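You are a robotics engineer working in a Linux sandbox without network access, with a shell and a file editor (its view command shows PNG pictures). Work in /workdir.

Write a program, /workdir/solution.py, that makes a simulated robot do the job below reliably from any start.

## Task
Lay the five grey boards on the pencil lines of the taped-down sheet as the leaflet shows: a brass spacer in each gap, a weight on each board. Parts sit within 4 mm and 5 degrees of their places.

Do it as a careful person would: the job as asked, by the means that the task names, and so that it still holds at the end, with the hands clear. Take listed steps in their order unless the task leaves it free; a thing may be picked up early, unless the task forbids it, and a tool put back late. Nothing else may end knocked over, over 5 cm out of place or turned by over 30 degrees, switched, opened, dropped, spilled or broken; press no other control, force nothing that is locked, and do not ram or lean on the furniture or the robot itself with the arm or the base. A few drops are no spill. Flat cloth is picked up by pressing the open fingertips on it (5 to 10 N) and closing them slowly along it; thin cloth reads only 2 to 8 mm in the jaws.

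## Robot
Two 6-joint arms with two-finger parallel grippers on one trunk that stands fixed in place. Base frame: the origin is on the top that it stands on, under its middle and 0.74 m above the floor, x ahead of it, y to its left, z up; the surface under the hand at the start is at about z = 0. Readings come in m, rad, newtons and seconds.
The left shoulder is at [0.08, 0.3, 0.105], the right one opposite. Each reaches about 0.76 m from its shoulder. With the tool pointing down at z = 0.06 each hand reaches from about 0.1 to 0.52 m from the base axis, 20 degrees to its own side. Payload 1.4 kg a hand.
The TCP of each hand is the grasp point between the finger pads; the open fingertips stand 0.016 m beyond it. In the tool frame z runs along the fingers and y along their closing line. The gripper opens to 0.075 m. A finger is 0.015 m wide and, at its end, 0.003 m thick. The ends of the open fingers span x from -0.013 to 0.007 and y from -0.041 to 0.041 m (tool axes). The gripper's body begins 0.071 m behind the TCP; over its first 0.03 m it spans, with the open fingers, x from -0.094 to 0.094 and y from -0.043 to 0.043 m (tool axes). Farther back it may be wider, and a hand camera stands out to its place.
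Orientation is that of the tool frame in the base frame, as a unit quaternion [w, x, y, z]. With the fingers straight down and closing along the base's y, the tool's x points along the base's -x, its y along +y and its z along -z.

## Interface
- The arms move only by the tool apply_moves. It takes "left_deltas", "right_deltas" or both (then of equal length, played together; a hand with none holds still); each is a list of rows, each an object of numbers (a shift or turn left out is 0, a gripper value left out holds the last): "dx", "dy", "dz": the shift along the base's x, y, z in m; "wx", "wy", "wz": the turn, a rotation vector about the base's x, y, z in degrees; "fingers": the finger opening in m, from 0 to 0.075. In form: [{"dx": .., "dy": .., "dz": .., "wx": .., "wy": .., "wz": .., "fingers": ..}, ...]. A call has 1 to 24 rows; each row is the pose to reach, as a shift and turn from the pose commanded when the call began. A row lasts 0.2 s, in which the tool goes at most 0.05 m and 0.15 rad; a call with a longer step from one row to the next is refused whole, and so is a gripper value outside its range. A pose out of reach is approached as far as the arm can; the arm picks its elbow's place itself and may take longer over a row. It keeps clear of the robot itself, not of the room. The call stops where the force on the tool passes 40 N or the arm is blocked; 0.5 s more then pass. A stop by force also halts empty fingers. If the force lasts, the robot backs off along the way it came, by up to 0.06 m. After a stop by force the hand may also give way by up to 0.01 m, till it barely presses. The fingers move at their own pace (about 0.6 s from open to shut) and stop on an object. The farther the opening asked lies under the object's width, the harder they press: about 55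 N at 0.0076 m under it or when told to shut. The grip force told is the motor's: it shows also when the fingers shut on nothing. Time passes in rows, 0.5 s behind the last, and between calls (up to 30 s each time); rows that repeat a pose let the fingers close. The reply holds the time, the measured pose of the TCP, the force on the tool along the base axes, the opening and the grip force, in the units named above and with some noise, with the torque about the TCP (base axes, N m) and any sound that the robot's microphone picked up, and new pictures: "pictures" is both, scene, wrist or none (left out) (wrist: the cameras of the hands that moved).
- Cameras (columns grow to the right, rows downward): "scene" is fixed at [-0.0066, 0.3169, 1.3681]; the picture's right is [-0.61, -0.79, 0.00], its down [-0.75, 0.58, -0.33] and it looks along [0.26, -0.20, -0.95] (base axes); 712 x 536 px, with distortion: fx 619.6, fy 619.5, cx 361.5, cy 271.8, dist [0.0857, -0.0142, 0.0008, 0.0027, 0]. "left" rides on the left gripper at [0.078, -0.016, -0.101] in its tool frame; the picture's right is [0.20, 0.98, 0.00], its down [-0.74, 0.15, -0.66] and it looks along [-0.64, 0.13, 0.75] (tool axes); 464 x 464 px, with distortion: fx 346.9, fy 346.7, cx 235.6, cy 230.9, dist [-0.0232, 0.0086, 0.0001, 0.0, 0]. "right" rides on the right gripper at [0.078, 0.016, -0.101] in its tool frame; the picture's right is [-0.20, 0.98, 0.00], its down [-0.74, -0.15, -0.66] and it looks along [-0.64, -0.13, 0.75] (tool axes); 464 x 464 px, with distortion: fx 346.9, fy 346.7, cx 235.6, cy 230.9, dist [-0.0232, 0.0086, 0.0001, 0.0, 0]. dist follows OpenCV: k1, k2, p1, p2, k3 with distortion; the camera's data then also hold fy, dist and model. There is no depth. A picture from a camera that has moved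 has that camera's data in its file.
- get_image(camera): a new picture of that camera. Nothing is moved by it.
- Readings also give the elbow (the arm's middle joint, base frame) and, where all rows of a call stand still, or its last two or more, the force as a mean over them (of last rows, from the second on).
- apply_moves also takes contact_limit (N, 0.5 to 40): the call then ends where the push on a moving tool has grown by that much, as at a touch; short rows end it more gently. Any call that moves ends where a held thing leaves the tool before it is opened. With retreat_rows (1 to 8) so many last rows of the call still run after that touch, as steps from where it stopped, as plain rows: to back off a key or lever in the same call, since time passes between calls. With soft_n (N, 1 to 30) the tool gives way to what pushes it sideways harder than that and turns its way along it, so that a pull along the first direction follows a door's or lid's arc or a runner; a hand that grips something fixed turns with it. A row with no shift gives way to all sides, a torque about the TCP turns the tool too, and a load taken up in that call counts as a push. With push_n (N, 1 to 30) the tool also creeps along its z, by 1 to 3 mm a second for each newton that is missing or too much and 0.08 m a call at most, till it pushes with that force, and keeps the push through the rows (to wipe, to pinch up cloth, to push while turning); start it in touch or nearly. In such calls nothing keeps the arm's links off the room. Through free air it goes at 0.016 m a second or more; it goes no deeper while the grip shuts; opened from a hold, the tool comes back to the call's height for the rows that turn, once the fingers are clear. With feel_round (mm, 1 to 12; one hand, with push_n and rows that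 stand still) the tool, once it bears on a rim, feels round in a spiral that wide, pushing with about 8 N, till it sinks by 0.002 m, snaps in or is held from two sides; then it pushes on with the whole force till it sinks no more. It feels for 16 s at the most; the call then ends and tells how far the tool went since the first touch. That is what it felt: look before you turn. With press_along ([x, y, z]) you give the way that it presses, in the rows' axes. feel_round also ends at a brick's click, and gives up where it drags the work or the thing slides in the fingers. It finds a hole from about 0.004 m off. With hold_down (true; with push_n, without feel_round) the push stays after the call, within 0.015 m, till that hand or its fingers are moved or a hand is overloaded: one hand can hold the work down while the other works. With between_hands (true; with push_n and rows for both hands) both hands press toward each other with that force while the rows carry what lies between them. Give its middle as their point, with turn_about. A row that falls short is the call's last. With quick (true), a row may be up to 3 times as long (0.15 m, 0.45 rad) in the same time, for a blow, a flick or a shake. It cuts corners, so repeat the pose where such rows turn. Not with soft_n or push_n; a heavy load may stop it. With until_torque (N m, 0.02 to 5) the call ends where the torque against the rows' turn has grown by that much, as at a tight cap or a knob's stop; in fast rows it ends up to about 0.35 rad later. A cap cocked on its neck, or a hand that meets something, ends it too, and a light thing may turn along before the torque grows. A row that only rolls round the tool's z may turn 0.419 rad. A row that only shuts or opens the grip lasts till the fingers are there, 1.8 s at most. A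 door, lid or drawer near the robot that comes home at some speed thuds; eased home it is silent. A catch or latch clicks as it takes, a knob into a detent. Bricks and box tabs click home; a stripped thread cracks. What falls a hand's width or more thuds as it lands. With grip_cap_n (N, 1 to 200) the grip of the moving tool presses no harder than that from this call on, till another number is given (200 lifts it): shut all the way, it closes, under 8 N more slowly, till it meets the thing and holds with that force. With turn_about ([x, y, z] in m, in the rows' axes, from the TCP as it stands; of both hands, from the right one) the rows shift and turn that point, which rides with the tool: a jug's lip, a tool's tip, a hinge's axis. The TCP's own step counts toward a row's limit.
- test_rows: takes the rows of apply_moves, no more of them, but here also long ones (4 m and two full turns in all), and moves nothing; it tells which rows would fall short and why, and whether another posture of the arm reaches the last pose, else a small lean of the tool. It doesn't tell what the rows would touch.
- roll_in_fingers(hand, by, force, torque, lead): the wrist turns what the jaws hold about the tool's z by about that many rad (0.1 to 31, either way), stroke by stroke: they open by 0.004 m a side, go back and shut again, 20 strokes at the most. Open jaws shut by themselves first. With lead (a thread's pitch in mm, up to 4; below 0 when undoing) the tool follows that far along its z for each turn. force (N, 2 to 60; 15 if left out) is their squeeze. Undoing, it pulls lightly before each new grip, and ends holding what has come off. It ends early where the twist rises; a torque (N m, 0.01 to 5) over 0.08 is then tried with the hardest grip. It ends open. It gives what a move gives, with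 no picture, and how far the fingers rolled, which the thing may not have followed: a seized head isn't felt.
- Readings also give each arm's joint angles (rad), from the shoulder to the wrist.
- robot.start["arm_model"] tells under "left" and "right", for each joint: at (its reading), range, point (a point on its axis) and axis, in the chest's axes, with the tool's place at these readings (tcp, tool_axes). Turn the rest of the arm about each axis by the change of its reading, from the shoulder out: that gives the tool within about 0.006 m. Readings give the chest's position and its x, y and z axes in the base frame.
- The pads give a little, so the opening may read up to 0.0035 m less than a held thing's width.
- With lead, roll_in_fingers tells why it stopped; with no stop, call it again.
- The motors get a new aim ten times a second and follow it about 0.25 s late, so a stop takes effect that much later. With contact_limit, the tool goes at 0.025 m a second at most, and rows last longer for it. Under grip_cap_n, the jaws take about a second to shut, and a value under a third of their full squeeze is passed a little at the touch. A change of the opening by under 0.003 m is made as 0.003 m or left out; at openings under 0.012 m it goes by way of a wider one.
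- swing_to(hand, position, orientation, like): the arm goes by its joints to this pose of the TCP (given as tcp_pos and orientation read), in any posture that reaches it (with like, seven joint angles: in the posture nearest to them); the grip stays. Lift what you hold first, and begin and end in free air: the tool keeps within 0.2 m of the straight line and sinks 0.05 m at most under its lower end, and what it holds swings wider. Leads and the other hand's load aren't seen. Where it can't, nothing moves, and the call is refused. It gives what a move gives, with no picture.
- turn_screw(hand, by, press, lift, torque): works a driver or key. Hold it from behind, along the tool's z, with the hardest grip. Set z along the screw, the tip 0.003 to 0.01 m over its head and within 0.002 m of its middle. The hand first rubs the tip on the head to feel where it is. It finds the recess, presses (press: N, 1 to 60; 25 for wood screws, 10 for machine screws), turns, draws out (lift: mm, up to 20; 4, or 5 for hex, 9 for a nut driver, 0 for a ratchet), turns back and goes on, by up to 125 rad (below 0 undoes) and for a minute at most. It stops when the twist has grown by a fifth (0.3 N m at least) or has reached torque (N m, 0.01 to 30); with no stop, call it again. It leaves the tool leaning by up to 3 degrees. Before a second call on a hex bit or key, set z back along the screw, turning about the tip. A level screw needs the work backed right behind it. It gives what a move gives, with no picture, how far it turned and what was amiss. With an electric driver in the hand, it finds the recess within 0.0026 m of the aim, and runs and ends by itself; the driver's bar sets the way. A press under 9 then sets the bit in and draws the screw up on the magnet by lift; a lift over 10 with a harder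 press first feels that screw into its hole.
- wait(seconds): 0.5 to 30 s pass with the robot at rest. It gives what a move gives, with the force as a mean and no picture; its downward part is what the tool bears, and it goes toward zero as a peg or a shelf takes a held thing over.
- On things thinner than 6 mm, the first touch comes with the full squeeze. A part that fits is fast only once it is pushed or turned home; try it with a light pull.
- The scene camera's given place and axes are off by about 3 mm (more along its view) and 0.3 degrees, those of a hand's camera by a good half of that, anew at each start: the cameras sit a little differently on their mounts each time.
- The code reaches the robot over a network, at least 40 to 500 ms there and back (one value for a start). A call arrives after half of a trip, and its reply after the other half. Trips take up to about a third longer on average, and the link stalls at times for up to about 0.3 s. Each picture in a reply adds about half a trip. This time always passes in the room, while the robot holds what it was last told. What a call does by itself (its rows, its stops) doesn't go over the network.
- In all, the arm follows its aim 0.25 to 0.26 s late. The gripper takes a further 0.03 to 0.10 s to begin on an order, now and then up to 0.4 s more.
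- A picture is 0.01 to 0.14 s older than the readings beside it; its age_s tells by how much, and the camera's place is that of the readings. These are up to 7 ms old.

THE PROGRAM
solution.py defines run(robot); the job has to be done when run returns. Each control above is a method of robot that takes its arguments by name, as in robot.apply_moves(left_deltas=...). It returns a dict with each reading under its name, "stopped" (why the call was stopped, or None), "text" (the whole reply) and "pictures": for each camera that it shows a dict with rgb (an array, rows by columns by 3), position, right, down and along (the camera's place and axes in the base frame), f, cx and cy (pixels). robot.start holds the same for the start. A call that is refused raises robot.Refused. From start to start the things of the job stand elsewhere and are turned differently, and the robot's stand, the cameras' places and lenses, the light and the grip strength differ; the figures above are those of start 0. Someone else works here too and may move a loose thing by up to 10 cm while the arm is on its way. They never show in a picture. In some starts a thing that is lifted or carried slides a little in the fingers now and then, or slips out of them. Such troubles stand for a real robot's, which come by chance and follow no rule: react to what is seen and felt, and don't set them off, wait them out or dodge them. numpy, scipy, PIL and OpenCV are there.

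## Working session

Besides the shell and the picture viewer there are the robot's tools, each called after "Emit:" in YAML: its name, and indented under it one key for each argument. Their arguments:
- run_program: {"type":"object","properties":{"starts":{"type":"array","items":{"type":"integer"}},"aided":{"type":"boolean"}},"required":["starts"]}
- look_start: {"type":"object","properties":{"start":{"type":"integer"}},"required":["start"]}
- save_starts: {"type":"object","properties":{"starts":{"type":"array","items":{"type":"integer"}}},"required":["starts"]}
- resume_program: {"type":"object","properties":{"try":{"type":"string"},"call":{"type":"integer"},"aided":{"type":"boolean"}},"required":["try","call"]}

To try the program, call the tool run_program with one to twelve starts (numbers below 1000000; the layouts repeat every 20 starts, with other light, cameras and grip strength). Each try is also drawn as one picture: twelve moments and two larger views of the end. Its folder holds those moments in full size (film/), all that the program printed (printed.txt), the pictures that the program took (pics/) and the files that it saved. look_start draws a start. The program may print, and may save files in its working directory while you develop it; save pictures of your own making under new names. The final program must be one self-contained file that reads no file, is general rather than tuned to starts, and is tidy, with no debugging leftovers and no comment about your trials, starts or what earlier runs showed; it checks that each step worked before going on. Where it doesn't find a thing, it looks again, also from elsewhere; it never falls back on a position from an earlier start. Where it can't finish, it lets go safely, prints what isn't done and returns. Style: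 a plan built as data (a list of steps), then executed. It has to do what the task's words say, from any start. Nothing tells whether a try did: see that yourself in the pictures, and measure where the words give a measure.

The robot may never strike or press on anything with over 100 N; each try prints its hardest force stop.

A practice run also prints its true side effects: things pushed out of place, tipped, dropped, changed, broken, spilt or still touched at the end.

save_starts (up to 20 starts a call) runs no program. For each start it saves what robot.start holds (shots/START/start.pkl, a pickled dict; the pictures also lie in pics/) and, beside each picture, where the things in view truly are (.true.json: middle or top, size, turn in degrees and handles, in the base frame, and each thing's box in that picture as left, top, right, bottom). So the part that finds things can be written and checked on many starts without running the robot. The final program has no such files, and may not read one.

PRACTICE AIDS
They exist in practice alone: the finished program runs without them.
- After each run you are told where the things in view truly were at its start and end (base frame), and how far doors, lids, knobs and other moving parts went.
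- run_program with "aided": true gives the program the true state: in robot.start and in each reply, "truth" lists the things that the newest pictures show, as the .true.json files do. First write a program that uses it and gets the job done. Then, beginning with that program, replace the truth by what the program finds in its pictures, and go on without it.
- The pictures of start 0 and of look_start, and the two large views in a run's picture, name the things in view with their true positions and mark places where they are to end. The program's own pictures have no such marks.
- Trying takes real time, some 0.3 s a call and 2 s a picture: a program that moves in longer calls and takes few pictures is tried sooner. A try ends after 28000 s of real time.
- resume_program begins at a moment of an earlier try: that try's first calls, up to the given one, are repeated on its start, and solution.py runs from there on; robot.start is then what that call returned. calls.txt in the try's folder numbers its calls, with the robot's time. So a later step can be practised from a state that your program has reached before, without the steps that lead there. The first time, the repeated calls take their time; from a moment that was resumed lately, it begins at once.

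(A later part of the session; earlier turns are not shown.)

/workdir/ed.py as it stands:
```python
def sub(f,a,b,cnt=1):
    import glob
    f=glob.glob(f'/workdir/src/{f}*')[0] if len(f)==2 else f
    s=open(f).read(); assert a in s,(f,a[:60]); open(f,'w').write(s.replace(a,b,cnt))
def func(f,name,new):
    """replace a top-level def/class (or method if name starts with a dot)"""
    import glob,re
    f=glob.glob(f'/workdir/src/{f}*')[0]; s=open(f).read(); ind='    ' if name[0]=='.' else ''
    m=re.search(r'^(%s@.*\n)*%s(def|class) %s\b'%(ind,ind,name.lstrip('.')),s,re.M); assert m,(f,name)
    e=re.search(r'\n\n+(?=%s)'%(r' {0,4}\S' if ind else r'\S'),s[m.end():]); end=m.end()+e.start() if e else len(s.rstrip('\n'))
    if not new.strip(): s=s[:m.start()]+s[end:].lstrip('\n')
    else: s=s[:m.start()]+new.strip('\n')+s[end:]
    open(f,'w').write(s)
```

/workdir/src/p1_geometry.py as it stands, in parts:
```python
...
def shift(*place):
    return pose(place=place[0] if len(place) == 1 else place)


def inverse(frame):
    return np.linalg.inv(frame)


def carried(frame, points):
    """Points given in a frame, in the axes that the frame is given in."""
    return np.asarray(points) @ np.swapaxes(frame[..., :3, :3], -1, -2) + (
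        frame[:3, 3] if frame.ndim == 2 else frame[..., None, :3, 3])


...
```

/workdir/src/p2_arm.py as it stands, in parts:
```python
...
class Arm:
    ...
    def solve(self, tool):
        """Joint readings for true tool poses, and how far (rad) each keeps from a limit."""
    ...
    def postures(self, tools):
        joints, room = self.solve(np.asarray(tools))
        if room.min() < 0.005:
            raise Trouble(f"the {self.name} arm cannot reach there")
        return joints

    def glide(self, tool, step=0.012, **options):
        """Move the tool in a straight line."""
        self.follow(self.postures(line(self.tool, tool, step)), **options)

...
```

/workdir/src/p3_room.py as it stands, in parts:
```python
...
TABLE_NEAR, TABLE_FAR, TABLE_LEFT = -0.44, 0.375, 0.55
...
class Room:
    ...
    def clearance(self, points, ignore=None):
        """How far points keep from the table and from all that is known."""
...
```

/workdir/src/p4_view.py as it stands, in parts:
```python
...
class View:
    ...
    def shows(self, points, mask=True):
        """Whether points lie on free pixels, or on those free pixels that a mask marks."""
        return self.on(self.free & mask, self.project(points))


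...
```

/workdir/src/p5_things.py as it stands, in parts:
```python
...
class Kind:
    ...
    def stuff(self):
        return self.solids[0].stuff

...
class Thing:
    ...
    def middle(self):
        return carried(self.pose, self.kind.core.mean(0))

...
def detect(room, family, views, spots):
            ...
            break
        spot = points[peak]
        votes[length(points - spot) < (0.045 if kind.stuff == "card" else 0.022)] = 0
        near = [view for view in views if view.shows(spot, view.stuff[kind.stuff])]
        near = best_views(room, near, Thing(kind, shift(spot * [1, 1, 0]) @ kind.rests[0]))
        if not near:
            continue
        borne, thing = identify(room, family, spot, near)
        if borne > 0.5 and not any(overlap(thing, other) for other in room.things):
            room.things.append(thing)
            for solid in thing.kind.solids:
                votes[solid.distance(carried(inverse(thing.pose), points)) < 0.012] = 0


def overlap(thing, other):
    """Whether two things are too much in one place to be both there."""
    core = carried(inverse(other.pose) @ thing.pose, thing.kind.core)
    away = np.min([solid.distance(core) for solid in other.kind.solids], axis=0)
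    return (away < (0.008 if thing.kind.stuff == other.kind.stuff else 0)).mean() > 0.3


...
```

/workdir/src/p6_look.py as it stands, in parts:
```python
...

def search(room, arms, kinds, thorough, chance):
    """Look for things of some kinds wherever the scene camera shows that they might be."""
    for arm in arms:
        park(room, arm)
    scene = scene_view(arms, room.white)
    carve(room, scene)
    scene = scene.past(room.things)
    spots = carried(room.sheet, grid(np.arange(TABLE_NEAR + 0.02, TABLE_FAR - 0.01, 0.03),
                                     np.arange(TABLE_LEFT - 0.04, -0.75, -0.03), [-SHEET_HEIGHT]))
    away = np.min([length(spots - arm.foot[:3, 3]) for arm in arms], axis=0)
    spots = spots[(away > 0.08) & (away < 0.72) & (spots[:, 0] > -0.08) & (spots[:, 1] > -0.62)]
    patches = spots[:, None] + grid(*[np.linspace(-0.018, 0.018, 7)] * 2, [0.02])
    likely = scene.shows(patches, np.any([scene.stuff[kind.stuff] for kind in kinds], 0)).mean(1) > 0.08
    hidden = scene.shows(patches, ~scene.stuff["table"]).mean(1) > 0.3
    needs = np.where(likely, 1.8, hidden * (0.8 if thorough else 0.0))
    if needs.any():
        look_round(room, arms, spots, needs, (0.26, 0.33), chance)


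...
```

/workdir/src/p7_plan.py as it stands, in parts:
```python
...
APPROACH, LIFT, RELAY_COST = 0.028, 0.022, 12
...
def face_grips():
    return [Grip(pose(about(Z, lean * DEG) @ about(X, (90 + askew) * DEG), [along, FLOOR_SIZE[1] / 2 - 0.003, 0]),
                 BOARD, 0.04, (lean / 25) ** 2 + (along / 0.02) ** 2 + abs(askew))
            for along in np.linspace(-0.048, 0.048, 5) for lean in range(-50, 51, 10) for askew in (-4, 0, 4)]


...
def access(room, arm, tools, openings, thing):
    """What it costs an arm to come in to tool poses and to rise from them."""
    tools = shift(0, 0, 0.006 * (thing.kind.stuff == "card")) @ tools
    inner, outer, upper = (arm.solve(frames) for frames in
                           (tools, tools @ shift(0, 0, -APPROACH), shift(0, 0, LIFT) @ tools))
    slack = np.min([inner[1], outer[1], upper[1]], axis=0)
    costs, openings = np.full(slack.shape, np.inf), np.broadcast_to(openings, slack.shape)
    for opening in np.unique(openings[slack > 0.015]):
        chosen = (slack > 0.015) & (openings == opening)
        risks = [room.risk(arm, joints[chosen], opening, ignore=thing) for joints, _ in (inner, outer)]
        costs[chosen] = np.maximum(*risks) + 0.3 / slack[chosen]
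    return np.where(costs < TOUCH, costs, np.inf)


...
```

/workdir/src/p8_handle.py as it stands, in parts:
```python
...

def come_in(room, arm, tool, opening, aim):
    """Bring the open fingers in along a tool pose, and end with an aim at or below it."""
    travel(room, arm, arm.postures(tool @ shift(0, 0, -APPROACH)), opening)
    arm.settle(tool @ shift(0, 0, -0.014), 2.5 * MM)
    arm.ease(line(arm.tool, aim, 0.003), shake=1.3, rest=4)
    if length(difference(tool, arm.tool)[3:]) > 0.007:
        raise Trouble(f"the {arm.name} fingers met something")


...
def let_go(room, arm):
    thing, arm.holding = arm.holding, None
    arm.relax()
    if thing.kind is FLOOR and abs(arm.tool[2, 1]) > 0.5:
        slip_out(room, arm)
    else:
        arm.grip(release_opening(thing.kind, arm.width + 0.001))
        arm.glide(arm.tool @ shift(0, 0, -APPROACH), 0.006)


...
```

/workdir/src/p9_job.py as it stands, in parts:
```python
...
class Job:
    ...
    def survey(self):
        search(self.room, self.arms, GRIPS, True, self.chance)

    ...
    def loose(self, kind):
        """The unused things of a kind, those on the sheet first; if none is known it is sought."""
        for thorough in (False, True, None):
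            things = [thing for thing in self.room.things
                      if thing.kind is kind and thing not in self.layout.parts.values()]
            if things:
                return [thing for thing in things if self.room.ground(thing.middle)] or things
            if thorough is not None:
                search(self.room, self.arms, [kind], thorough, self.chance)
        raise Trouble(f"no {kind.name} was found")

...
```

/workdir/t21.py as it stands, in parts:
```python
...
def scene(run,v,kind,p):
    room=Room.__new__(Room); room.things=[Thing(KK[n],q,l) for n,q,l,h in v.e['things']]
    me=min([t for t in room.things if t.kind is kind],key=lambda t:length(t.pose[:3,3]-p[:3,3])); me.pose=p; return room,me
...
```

```bash
cd /workdir && cat > e6.py <<'EOF'
from ed import *
sub('p6','''    hidden = scene.shows(patches, ~scene.stuff["table"]).mean(1) > 0.3
    needs = np.where(likely, 1.8, hidden * (0.8 if thorough else 0.0))
''','''    hidden = scene.shows(patches, scene.stuff["table"]).mean(1) < 0.7
    needs = np.where(likely, 1.8, 0.8 * np.maximum(thoroughness + hidden - 1, 0))
''')
sub('p6','''def search(room, arms, kinds, thorough, chance):
    """Look for things of some kinds wherever the scene camera shows that they might be."""
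''','''def search(room, arms, kinds, thoroughness, chance):
    """Look for things where the scene camera shows their like (0), hides the table (1), or all over (2)."""
''')
sub('p9','GRIPS, True, self.chance','GRIPS, 1, self.chance')
sub('p9','for thorough in (False, True, None):','for thoroughness in range(4):')
sub('p9','''            if thorough is not None:
                search(self.room, self.arms, [kind], thorough, self.chance)''','''            if thoroughness < 3:
                search(self.room, self.arms, [kind], thoroughness, self.chance)''')
sub('p7','''    tools = shift(0, 0, 0.006 * (thing.kind.stuff == "card")) @ tools
''','''    low = (thing.kind.stuff == "card") & (tools[..., 2, 3] < 0.08)
    tools = shift(np.multiply.outer(0.006 * low, Z)) @ tools
''')
sub('p7','tools @ shift(0, 0, -APPROACH), shift','tools @ shift(0, 0, -0.018), shift')
sub('p7','(along / 0.02) ** 2 + abs(askew))','(along / 0.02) ** 2 + askew ** 2 / 4)')
sub('p7','for askew in (-4, 0, 4)]','for askew in (-7, -4, 0, 4, 7)]')
sub('p8','''def come_in(''','''def standoff(arm, tool):
    """The pose from which the fingers come in: as far back along them as the arm can go."""
    tools = tool @ shift(np.outer(np.linspace(-APPROACH, -0.014, 5), Z))
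    return tools[np.argmax(arm.solve(tools)[1] > 0.01)]


def come_in(''')
sub('p8','arm.postures(tool @ shift(0, 0, -APPROACH))','arm.postures(standoff(arm, tool))')
sub('p8','arm.glide(arm.tool @ shift(0, 0, -APPROACH), 0.006)','arm.glide(standoff(arm, arm.tool), 0.006)',2)
sub('p5','''        if borne > 0.5 and not any(overlap(thing, other) for other in room.things):
''','''        on_table = room.clearance(thing.middle[None, None] + 0.02 * Z)[0, 0] > -0.01
        if borne > 0.5 and on_table and not any(overlap(thing, other) for other in room.things):
''') if 0 else None
sub('p5','''        if borne > 0.5 and not any(overlap(thing, other) for other in room.things):
''','''        on_table = carried(inverse(room.sheet), thing.middle)[1] < TABLE_LEFT
        if borne > 0.5 and on_table and not any(overlap(thing, other) for other in room.things):
''')
EOF
python e6.py; python ev.py 019_start108 370 9999 70 | cut -c1-330 | head -12; python ev.py 019_start117 260 9999 70 | cut -c1-260 | head -12
```

```text
 l112(.89,2mm,2°) w11.5 p114(.75,2mm,2°) p115(.73,1mm,1°) put l116(.84,1mm,4°) => 0.49 [-0.7 -0.0 0.4] [3.9 0.3 -0.0]
389 spN: Lc12t48w26 l118(.02,11mm,3°) !the spacer is not where it was thought to be stock14
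406 spN: Rc84t35w26> l123(.92,1mm,2°) !the right fingers met something stock14 l129(.89,1mm,2°)
433 spN: Rc84t35w26> l131(.89,1mm,2°) !the fingers did not get hold of the spacer stock14
456 spN: Rc83t28w26> l137(.87,1mm,2°) !the right hand is held up by something stock14 l143(.89,0mm,1°)
482 spN: Rc88t27w26> l145(.84,1mm,2°) !the right fingers met something stock14 l151(.88,0mm,0°)
510 spN: Rc85t43w26> l153(.91,2mm,5°) !the right hand is held up by something stock14
531 spN: Rc89t33w26> l159(.73,1mm,10°) !the right hand is held up by something stock14
551 spN: Rc88t42w26> l165(.91,2mm,2°) !the right hand is held up by something stock14
571 spN: Rc83t34w26> l171(.73,0mm,8°) !the right hand is held up by something !too many tries to lay spacer (near). !lay spacer (near), review the spacers, lay small weight (far), lay sma END 173 views
 l78(.94,3mm,0°) w49.6 p80(.79,0mm,1°) p81(.82,1mm,1°) put l82(.79,1mm,0°) => 0.46 [0.2 0.6 0.1] [-0.0 -0.0 -0.1] stock13 stock13 !no short wall was found stock13 stock14 stock15 !no short wall was found stock15 stock15 stock14 !no short wall was found stock14
651 lowaL: l249(.72,1mm,0°) pushL[100]t21 l251(.73,1mm,0°) => 0.46 [1.3 0.5 0.1] [0.2 0.3 -0.3] stock14 stock14 !no short wall was found stock14 l292(.80,1mm,1°) stock16
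786 shwaN: Lc49t20w50 l308(.01,2mm,1°) !the short wall is not where it was thought to be stock15 stock15 NOWAY right [132.7 -13.3 104.4 79.0 111.2 64.7] [23.1 43.6 44.2 68.9 62.1 -40.2] NOWAY right [132.7 -13.3 104.4 79.0 111.2 64.7] [53.4 27.7 68.8 68.5 120.6
```

```bash
cd /workdir && ls && wc -l src/*.py && cat mk.sh && cat dev_x.py && ls runs | tail -20
```

```text
base.py
cal0.py
dev_e5.py
dev_e6.py
dev_e7.py
dev_e8.py
dev_log.py
dev_r.py
dev_x.py
dl.py
e1.py
e2.py
e3.py
e4.py
e5.py
e6.py
ed.py
ev.py
lib0.py
mk.sh
old
pics
plot.py
res.py
runs
sh.py
shots
solution.py
src
start0
sweep.pkl
t1.py
t10.py
t11.py
t12.py
t13.py
t14.py
t15.py
t16.py
t17.py
t18.py
t19.py
t2.py
t20.py
t21.py
t22.py
t23.py
t24.py
t25.py
t26.py
t27.py
t28.py
t29.py
t3.py
t30.py
t31.py
t32.py
t33.py
t34.py
t35.py
t36.py
t37.py
t4.py
t40.py
t41.py
t42.py
t43.py
t44.py
t45.py
t46.py
t5.py
t6.py
t7.py
t8.py
t9.py
v
vf.py
vis0.py
  110 src/p1_geometry.py
  272 src/p2_arm.py
  215 src/p3_room.py
  254 src/p4_view.py
  325 src/p5_things.py
  181 src/p6_look.py
  197 src/p7_plan.py
  210 src/p8_handle.py
  295 src/p9_job.py
 2059 total
#!/bin/bash
cat src/p*.py "$@" > solution.py
TRIES=8
018_start107
018_start108
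018_start109
018_start111
018_start113
018_start116
018_start117
018_start118
019_start102
019_start104
019_start105
019_start106
019_start107
019_start108
019_start109
019_start111
019_start113
019_start116
019_start117
019_start118
```

```bash
cd /workdir && cat src/p9_job.py
```

```text
# ---------------------------------------------------------------- the job

FAR, NEAR, LEFT, RIGHT = (1, 0), (-1, 0), (0, 1), (0, -1)
SIDES = {(0, 0): "middle", FAR: "far", NEAR: "near", LEFT: "left", RIGHT: "right"}


@dataclass(frozen=True)
class Lay:
    """Lay a part in the middle of the sheet, or on the side that `side` points to."""
    kind: Kind
    side: tuple = (0, 0)

    def __str__(self):
        return f"lay {self.kind.name} ({SIDES[self.side]})"


@dataclass(frozen=True)
class Look:
    """A step that moves no part; `way` names the method of Job that does it."""
    way: str
    what: str

    def __str__(self):
        return f"{self.way} {self.what}"


PLAN = [
    Look("find", "the sheet"),
    Look("calibrate", "the arms"),
    Look("survey", "the table"),
    Lay(FLOOR),
    Lay(LARGE_WEIGHT),
    Lay(LONG_WALL, RIGHT), Lay(LONG_WALL, LEFT),
    Lay(SHORT_WALL, FAR), Lay(SHORT_WALL, NEAR),
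    Look("review", "the boards"),
    Lay(SPACER, FAR), Lay(SPACER, LEFT), Lay(SPACER, RIGHT), Lay(SPACER, NEAR),
    Look("review", "the spacers"),
    Lay(SMALL_WEIGHT, FAR), Lay(SMALL_WEIGHT, LEFT),
    Lay(SMALL_WEIGHT, RIGHT), Lay(SMALL_WEIGHT, NEAR),
    Look("review", "the whole layout"),
]

TRIES = 14
EASE = 1.8 * MM  # the gaps are left this much wider than drawn, so that the spacers drop in


class Layout:
    """Where the parts belong on the sheet, and how well those that are there lie."""

    def __init__(self, sheet):
        self.sheet, self.parts = sheet, {}

    def keep_only(self, things):
        self.parts = {step: thing for step, thing in self.parts.items() if thing in things}

    def place(self, step):
        """A step's place as drawn; its y axis points away from the middle."""
        edge = np.abs(step.side) @ FLOOR_SIZE / 2
        wall = (edge + GAP + WALL_HEIGHT / 2, BOARD / 2)
        out, height = {FLOOR: (0, BOARD / 2), LARGE_WEIGHT: (0, BOARD), LONG_WALL: wall,
                       SHORT_WALL: wall, SPACER: (edge + GAP / 2, BOARD - 0.002),
                       SMALL_WEIGHT: (edge + GAP + 0.028, BOARD)}[step.kind]
        facing = about(Z, np.arctan2(-step.side[0], step.side[1]))
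        return self.sheet @ pose(facing) @ shift(0, out, height)

    def gap(self, side):
        """Where the floor's edge and the wall's edge pass the two ends of a spacer's place."""
        place, edges = self.place(Lay(SPACER, side)), []
        for step, sign in ((Lay(FLOOR), -1), (Lay(LONG_WALL if side[1] else SHORT_WALL, side), 1)):
            drawn = self.place(step)
            lies = nearest_like(self.parts[step], drawn) if step in self.parts else drawn
            ends = grid([-0.035, 0.035], [sign * GAP / 2], [0])
            edges.append(carried(inverse(place) @ lies @ inverse(drawn) @ place, ends)[:, 1])
        return np.array(edges)

    def goal(self, step):
        """A step's place, suited to where the boards before it have come to lie."""
        place = self.place(step)
        if step.kind in (LONG_WALL, SHORT_WALL):
            out = self.gap(step.side)[0].mean() + GAP / 2 + EASE
            return place @ shift(0, np.clip(out, 0, 2.2 * MM), 0)
        if step.kind is SPACER:
            left, right = self.gap(step.side).mean(0)
            return place @ pose(about(Z, (right - left) / 0.07), [0, (left + right) / 2, 0])
        return place

    def offsets(self, step, frame):
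        """How far a part is tilted, turned (degrees) and shifted along and out (mm) from a pose."""
        off = difference(inverse(frame) @ nearest_like(self.parts[step], frame), np.eye(4))
        yaw = 0 if step.kind.stuff == "iron" else abs(off[2])
        return length(off[:2]) / DEG, yaw / DEG, abs(off[3]) / MM, abs(off[4]) / MM

    def miss(self, step):
        """The share of the allowed 4 mm and 5 degrees that a part uses up."""
        tilt, yaw, along, out = self.offsets(step, self.place(step))
        return max(np.hypot(along, out) / 4, yaw / 5, tilt / 8)

    def lies_well(self, step, leniency):
        """Whether a part lies well within its tolerance and leaves the next ones their room."""
        tilt, yaw, along, out = self.offsets(step, self.goal(step))
        if step.kind is FLOOR:
            fault = max(np.hypot(along, out) / 1.3, yaw / 0.9)
        elif step.kind.stuff == "card" and Lay(SPACER, step.side) not in self.parts:
            fault = max(along / 2, (out + 0.6 * yaw) / 1.3, tilt / 2)
        else:
            fault = 0
        return fault < 1 + leniency and self.miss(step) < min(0.7 + 0.3 * leniency, 0.9)


class Job:
    def __init__(self, robot):
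        self.robot, self.chance = robot, np.random.default_rng(0)
        self.arms = [Arm(robot, name) for name in ("left", "right")]
        self.room = self.layout = None
        self.arm = self.move = self.focus = None  # the arm, move and thing last worked with
        self.looks, self.tries = set(), Counter()

    def done(self, step):
        if isinstance(step, Look):
            return step in self.looks
        return self.layout and step in self.layout.parts and self.layout.parts[step].laid

    def execute(self, plan):
        """Work at the first step that is not done, again and again, until none is left."""
        upset = False
        while step := next((step for step in plan if not self.done(step)), None):
            if self.tries[step] > TRIES:
                raise Trouble(f"too many tries to {step}")
            try:
                if upset:
                    self.recover()
                    upset = False
                elif isinstance(step, Look):
                    getattr(self, step.way)()
                    self.looks.add(step)
                elif self.lay(step):
                    self.looks -= set(plan[plan.index(step):])
                    self.tries[step] += 1
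            except Trouble as trouble:
                print(f"{step}: {trouble}")
                upset = True
                self.tries[step] += 1
            if self.layout:
                self.layout.keep_only(self.room.things)

    # Getting ready.

    def find(self):
        """Draw both arms in, and find the sheet."""
        for arm in self.arms:
            rises = [raised(arm, arm.joints, rise) for rise in (0.03, 0.11) if arm.tool[2, 3] < 0.2]
            arm.follow([*rises, rest_posture(arm)])
        for scene, view in self.overviews():
            if (sheet := find_sheet(view)) is not None:
                self.room = Room(sheet, self.arms, paper_white(scene, sheet))
                self.layout = Layout(sheet)
                return
        raise Trouble("the sheet was not found")

    def calibrate(self):
        for arm in self.arms:
            if not arm.sight:
                calibrate(self.room, self.take(arm))

    def survey(self):
        search(self.room, self.arms, GRIPS, 1, self.chance)

    def overviews(self):
        """Scene views with the arms here and there, each with a view to seek the sheet in."""
        yield (scene_view(self.arms),) * 2
        for by_hand, arm, bearing in itertools.product((False, True), self.arms, (-40, -65)):
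            arm.follow([rest_posture(arm, bearing * DEG)])
            scene = scene_view(self.arms)
            view = hand_view(arm) if by_hand else scene
            arm.follow([rest_posture(arm)])
            yield scene, view

    def take(self, arm):
        """Make this the working arm; the other one gets out of its way."""
        for other in self.arms:
            if other is not arm:
                park(self.room, other)
        self.arm = arm
        return arm

    # Doing a step.

    def lay(self, step):
        """Do the next thing that a step needs; tells whether that was to move its part."""
        thing = self.layout.parts.get(step) or self.adopt(step)
        if thing and not thing.measured:
            self.measure(thing)
        elif thing and self.layout.lies_well(step, min(0.1 * self.tries[step], 0.6)):
            thing.laid = True
        else:
            self.advance(step, lambda count: self.chance.uniform(0, 3 * self.tries[step], count))
            return True
        return False

    def adopt(self, step):
        """Take a loose thing for a step's part if it lies near enough to be pushed or left."""
        place = self.layout.place(step)
        for thing in self.loose(step.kind):
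            off = difference(nearest_like(thing, place), place)
            near = length(off[3:]) < 0.012 and length(off[:3]) < 12 * DEG
            if near or thing.kind is FLOOR and thing.flat and self.room.ground(thing.middle):
                self.layout.parts[step] = thing
                return thing
        return None

    def advance(self, step, whim):
        """Bring a part to its place or nearer to it, and measure where it then lies."""
        room, goal, parts = self.room, self.layout.goal(step), self.layout.parts
        self.focus = thing = parts.get(step)
        if thing and thing.flat and (how := best_push(room, self.arms, thing, goal, whim)):
            tool = push(room, self.take(how[0]), thing, *how[1:])
        else:
            things = [thing] if thing else self.loose(step.kind)
            self.move = move = best_move(room, self.arms, things, goal, whim)
            self.focus = thing = move.thing
            self.take(move.arm)
            parts.pop(step, None)
            pick(room, move)
            tool = put(room, move.arm, move.goal, move.final, self.chance)
            if not move.final:
                return
        parts[step] = thing
        locate(room, self.arm, thing, tool, 0.03 if thing.kind is FLOOR else 0.008,
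               0.002 if thing.kind is SPACER else 0.3 * MM)

    def measure(self, thing):
        """Measure a part closely with the nearer arm."""
        self.focus = thing
        arm = self.take(min(self.arms, key=lambda arm: length(thing.middle - arm.foot[:3, 3])))
        out = thing.middle - arm.foot[:3, 3]
        tool = pose(about(Z, np.arctan2(out[1], out[0])) @ DOWN, thing.middle + 0.02 * Z)
        locate(self.room, arm, thing, tool, 0.008, 0.002 if thing.kind is SPACER else 0.3 * MM)

    def loose(self, kind):
        """The unused things of a kind, those on the sheet first; if none is known it is sought."""
        for thoroughness in range(4):
            things = [thing for thing in self.room.things
                      if thing.kind is kind and thing not in self.layout.parts.values()]
            if things:
                return [thing for thing in things if self.room.ground(thing.middle)] or things
            if thoroughness < 3:
                search(self.room, self.arms, [kind], thoroughness, self.chance)
        raise Trouble(f"no {kind.name} was found")

    def look_about(self, middle, radius):
        spots = grid(*[np.arange(-4, 5) * radius / 4] * 2, [0])
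        spots = middle * [1, 1, 0] + spots[length(spots) < 1.05 * radius]
        look_round(self.room, self.arms, spots, np.full(len(spots), 1.8), (0.22, 0.28), self.chance)

    def review(self):
        """Look over all that is laid; what seems to have moved is no longer done."""
        self.look_about(self.room.sheet[:3, 3], 0.11)

    # When something goes wrong.

    def empty_hands(self):
        """Set down what a hand still holds, open the fingers and get them clear."""
        for arm in self.arms:
            if arm.holding and not still_held(arm):
                arm.holding = None
            if arm.holding:
                with suppress(Trouble):
                    put(self.room, arm, self.move.goal, False, self.chance)
            if arm.holding:
                put_down_anywhere(self.room, arm)
            if arm.tool[2, 3] < 0.1:
                arm.relax()
                arm.grip(min(arm.width + 0.008, WIDEST))
                arm.follow([raised(arm, arm.joints, 0.04)])

    def recover(self):
        """Empty the hands, and look what has become of the thing last worked with."""
        self.empty_hands()
        if self.focus:
            self.look_about(self.focus.middle, 0.12)


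def run(robot):
    job = Job(robot)
    try:
        job.execute(PLAN)
    except Trouble as trouble:
        print(f"Giving up: {trouble}.")
    with suppress(Trouble):
        job.empty_hands()
    for arm in job.arms if job.room else ():
        with suppress(Trouble):
            park(job.room, arm)
    left = [str(step) for step in PLAN if not job.done(step)]
    print("Not done: " + ", ".join(left) + "." if left else "All steps are done.")
```

```bash
cd /workdir && cat src/p8_handle.py
```

```text
# ---------------------------------------------------------------- handling things

SQUEEZE = {LARGE_WEIGHT: 40, SMALL_WEIGHT: 30, SPACER: 30, FLOOR: 20, LONG_WALL: 10, SHORT_WALL: 10}
PRESS = 2 * MM  # the arm gives by about a millimetre for each newton
RUN_UP = 0.006
HOLD_SPREAD = np.array([1.5 * DEG, 4 * DEG, 1 * DEG, 1.5 * MM, 0.5 * MM, 1.5 * MM])


def fingertips(tool, width):
    """The corners of the two fingertips."""
    return carried(tool, grid(FINGER[0, 3:], [-width / 2 - FINGER[0, 2], width / 2 + FINGER[0, 2]], FINGER[0, :1]))


def above_ground(room, tool, width, least):
    """The tool pose, raised as far as needed to keep the fingertips so high over the ground."""
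    tips = fingertips(tool, width)
    return shift(0, 0, max((room.ground(tips) + least - tips[:, 2]).max(), 0)) @ tool


def standoff(arm, tool):
    """The pose from which the fingers come in: as far back along them as the arm can go."""
    tools = tool @ shift(np.outer(np.linspace(-APPROACH, -0.014, 5), Z))
    return tools[np.argmax(arm.solve(tools)[1] > 0.01)]


def come_in(room, arm, tool, opening, aim):
    """Bring the open fingers in along a tool pose, and end with an aim at or below it."""
    travel(room, arm, arm.postures(standoff(arm, tool)), opening)
    arm.settle(tool @ shift(0, 0, -0.014), 2.5 * MM)
    arm.ease(line(arm.tool, aim, 0.003), shake=1.3, rest=4)
    if length(difference(tool, arm.tool)[3:]) > 0.007:
        raise Trouble(f"the {arm.name} fingers met something")


def into_gap(room, thing, tool, opening):
    """The tool pose, shifted sideways if a fingertip would else come down on another board."""
    offsets = np.linspace(-0.007, 0.007, 29)
    tools = tool @ shift(np.outer(offsets, Y))
    faces = np.outer([-1, 1], opening / 2 + FINGER[0, 1:3]).ravel()
    tips = carried(tools, grid(FINGER[0, 3:], faces, FINGER[0, :1]))
    away = [board.kind.solids[0].distance(carried(inverse(board.pose), tips) * [1, 1, 0]).min(1)
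            for board in room.things if board.flat or board is thing]
    return tools[(np.minimum(np.min(away, axis=0), 0.003) - 0.05 * np.abs(offsets)).argmax()]


def squared(held):
    """A pose in the tool frame, after the pads have turned and centred the thing between them."""
    axis = held[:3, np.abs(held[1, :3]).argmax()]
    normal = np.cross(axis, Y) * np.sign(axis[1])
    held = pose(about(unit(normal), np.arcsin(length(normal)))) @ held
    return shift(0, -held[1, 3], 0) @ held


def pick(room, move):
    arm, thing, grip = move.arm, move.thing, move.grip
    grasp = inverse(thing.pose) @ move.tool
    drift = locate(room, arm, thing, move.tool)
    tool = thing.pose @ grasp
    tool = drift @ (into_gap(room, thing, tool, grip.opening) if thing.flat else tool)
    thing.measured = False
    come_in(room, arm, above_ground(room, tool, grip.opening, 0), grip.opening,
            above_ground(room, tool, grip.opening, -2 * MM))
    held = inverse(arm.tool) @ drift @ thing.pose
    arm.grip(0, grip_cap_n=SQUEEZE[thing.kind])
    if not max(0.5 * grip.width - 0.004, 0.0008) < arm.width < 1.4 * grip.width + 0.004:
        raise Trouble(f"the fingers did not get hold of the {thing.kind.name}")
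    arm.holding, arm.held = thing, squared(held)
    arm.ease(line(arm.tool, shift(0, 0, LIFT) @ arm.tool, 0.004), shake=1.0, rest=0)


def check_hold(room, arm, chance):
    """Measure how the thing sits in the fingers, for it may slide; gives the look's drift."""
    view, drift = sight(room, arm)
    kind, view = arm.holding.kind, unblocked(room, [view], arm.holding)[0]
    views = [view.but(camera=arm.mount(), doubt=0.05 * MM)]
    held, borne = fit(Thing(kind, arm.held), views, HOLD_SPREAD, 0.005, 0 * X)
    for _ in range(20 * (borne < 0.5)):
        slid = nudged(np.eye(4), chance.normal(0, 3 * HOLD_SPREAD) * [0, 1, 0, 1, 0, 1]) @ arm.held
        other, better = fit(Thing(kind, slid), views, HOLD_SPREAD, 0.008, 0 * X)
        if better > max(borne + 0.1, 0.55):
            held, borne = other, better
    if borne > 0.35:
        arm.held, arm.holding.pose = held, arm.tool @ held
    return drift


def release_pose(room, arm, goal, exact):
    """The best tool pose in which to let go of the held thing."""
    thing = arm.holding
    frames, extra = set_downs(thing.kind, goal, exact)
    tools = frames[:, None] @ thing.kind.symmetries @ inverse(arm.held)
    costs = access(room, arm, tools, release_opening(thing.kind, arm.width), thing) + extra[:, None]
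    costs += 2 * length(difference(tools, arm.tool)[..., :3]) / (1 + 20 * length(goal[:3, 3] - thing.middle))
    if costs.min() == np.inf:
        raise Trouble(f"the {thing.kind.name} cannot be set down as it is held")
    return tools[np.unravel_index(costs.argmin(), costs.shape)]


def put(room, arm, goal, exact, chance):
    """Set the held thing down and withdraw; gives the tool pose in which it was let go."""
    thing, drift = arm.holding, np.eye(4)
    travel(room, arm, raised(arm, arm.postures(release_pose(room, arm, goal, exact)), 0.035))
    if thing.kind is not FLOOR:
        drift = check_hold(room, arm, chance)
    tool = release_pose(room, arm, goal, exact)
    if length(difference(tool, arm.tool)[:3]) > 15 * DEG:
        travel(room, arm, raised(arm, arm.postures(tool), 0.035))
    arm.settle(shift(0, 0, 0.009) @ drift @ above_ground(room, tool, arm.width, 0))
    if thing.kind is not FLOOR:
        drift = check_hold(room, arm, chance)
        tool = release_pose(room, arm, goal, exact)
    tool = drift @ above_ground(room, shift(0, 0, -1.5 * MM) @ tool, arm.width, 0.5 * MM)
    over = shift(0, 0, arm.tool[2, 3] - tool[2, 3]) @ tool
    arm.ease([over, over, *line(over, tool, 0.0015)], shake=1.3, rest=5)
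    let_go(room, arm)
    thing.pose = goal if exact else inverse(drift) @ thing.pose
    return tool


def let_go(room, arm):
    thing, arm.holding = arm.holding, None
    arm.relax()
    if thing.kind is FLOOR and abs(arm.tool[2, 1]) > 0.5:
        slip_out(room, arm)
    else:
        arm.grip(release_opening(thing.kind, arm.width + 0.001))
        arm.glide(standoff(arm, arm.tool), 0.006)


def slip_out(room, arm):
    """Lower the floor board's near edge on the lower finger, and draw that out from under it."""
    tool = arm.tool
    arm.glide(above_ground(room, tool, WIDEST, 2 * MM), fingers=WIDEST)
    arm.grip(WIDEST)
    tips = fingertips(tool, WIDEST)
    tip, ahead = tips[tips[:, 2].argmin()], unit(tool[:3, 2] * [1, 1, 0])
    pitched = turned(tool, tip, about(np.cross(Z, ahead), np.array([20, 14, 8, 0]) * DEG))
    pitched = pitched[np.argmax(arm.solve(shift(0, 0, 0.02) @ pitched)[1] > 0.03)]
    pitched = above_ground(room, shift(0, 0, -0.02) @ pitched, WIDEST, 2 * MM)
    arm.glide(pitched)
    arm.glide(shift(-0.03 * ahead) @ pitched, 0.008)
    arm.glide(shift(-0.035 * ahead + 0.025 * Z) @ pitched)


def still_held(arm):
    """Whether the fingers, shut anew, still stop on something."""
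    arm.grip(0)
    return arm.width > (0.0008 if arm.holding.kind is FLOOR else 0.004)


def put_down_anywhere(room, arm):
    """Lower the held thing until it touches whatever is under it, and let go."""
    lowest = np.vstack(arm.holding.hulls())[:, 2].min()
    with suppress(Trouble):
        arm.glide(shift(0, 0, room.ground(arm.tool[:3, 3]) - lowest) @ arm.tool, contact_limit=15)
    let_go(room, arm)


def nearest_like(thing, goal):
    """Of the poses that look the same as the thing's, the one nearest to a goal."""
    frames = thing.pose @ thing.kind.symmetries
    return frames[length(difference(frames, goal)[:, :3]).argmin()]


def best_push(room, arms, thing, goal, whim):
    """The arm, grip, edge and end pose of a push that helps a flat board to a goal, or None.

    A board that has little way to go but is askew is pushed past its goal, to be pushed back.
    """
    off = difference(inverse(goal) @ nearest_like(thing, goal), np.eye(4)) * [0, 0, 1, 1, 1, 0]
    thing.pose, yaw = goal @ nudged(np.eye(4), off), np.clip(-off[2], -0.4, 0.4)
    edges, pushes = np.array([X, Y, -X, -Y]), []
    beyond = edges @ about(Z, -off[2]) @ off[3:]
    ways = np.maximum(beyond, (0.2 * abs(yaw) + beyond) / 2)
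    for outward, way in zip(edges, ways):
        if way < 0.5 * ways.max():
            continue
        end = thing.pose @ pose(about(Z, yaw), -way * outward)
        grips = pushing_grips(thing.kind, outward)
        tools = np.array([thing.pose @ shift(RUN_UP * outward), end])[:, None] @ [g.tool for g in grips]
        tips = fingertips(shift(0, 0, 1.5 * MM) @ tools[0], grips[0].opening)
        blocked = room.clearance(tips, thing).min(-1) < 0.5 * MM
        for arm in arms:
            costs = access(room, arm, tools, grips[0].opening, thing).sum(0) + whim(len(grips))
            costs += np.where(blocked, np.inf, [grip.cost for grip in grips]) - 40 * np.sqrt(way / MM)
            pushes.append((costs.min(), arm, grips[costs.argmin()], outward, end))
    cost, *how = min(pushes, key=lambda entry: entry[0])
    return how if cost < np.inf else None


def push(room, arm, thing, grip, outward, end):
    """Push a flat board by one edge with both fingertips; gives the tool pose at the end."""
    drift = locate(room, arm, thing, thing.pose @ grip.tool)
    start, thing.measured = drift @ thing.pose @ shift(RUN_UP * outward) @ grip.tool, False
    come_in(room, arm, start, grip.opening, shift(0, 0, -PRESS) @ start)
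    target, ahead = drift @ end @ grip.tool, -end[:3, :3] @ outward
    last, aim = shift(0, 0, -PRESS) @ start, shift(-MM * ahead - PRESS * Z) @ target
    for _ in range(6):
        arm.ease(line(last, aim, 0.002), shake=1.0, rest=4)
        rest = difference(target, arm.tool) * [0, 0, 1, 1, 1, 0]
        if rest[3:] @ ahead < 0.4 * MM:
            break
        last, aim = aim, nudged(aim, 0.8 * rest)
    reached = inverse(drift) @ arm.tool
    arm.glide(shift(-0.004 * ahead + 0.003 * Z) @ arm.tool, 0.003)
    arm.glide(standoff(arm, arm.tool), 0.006)
    thing.pose = end
    return reached
```

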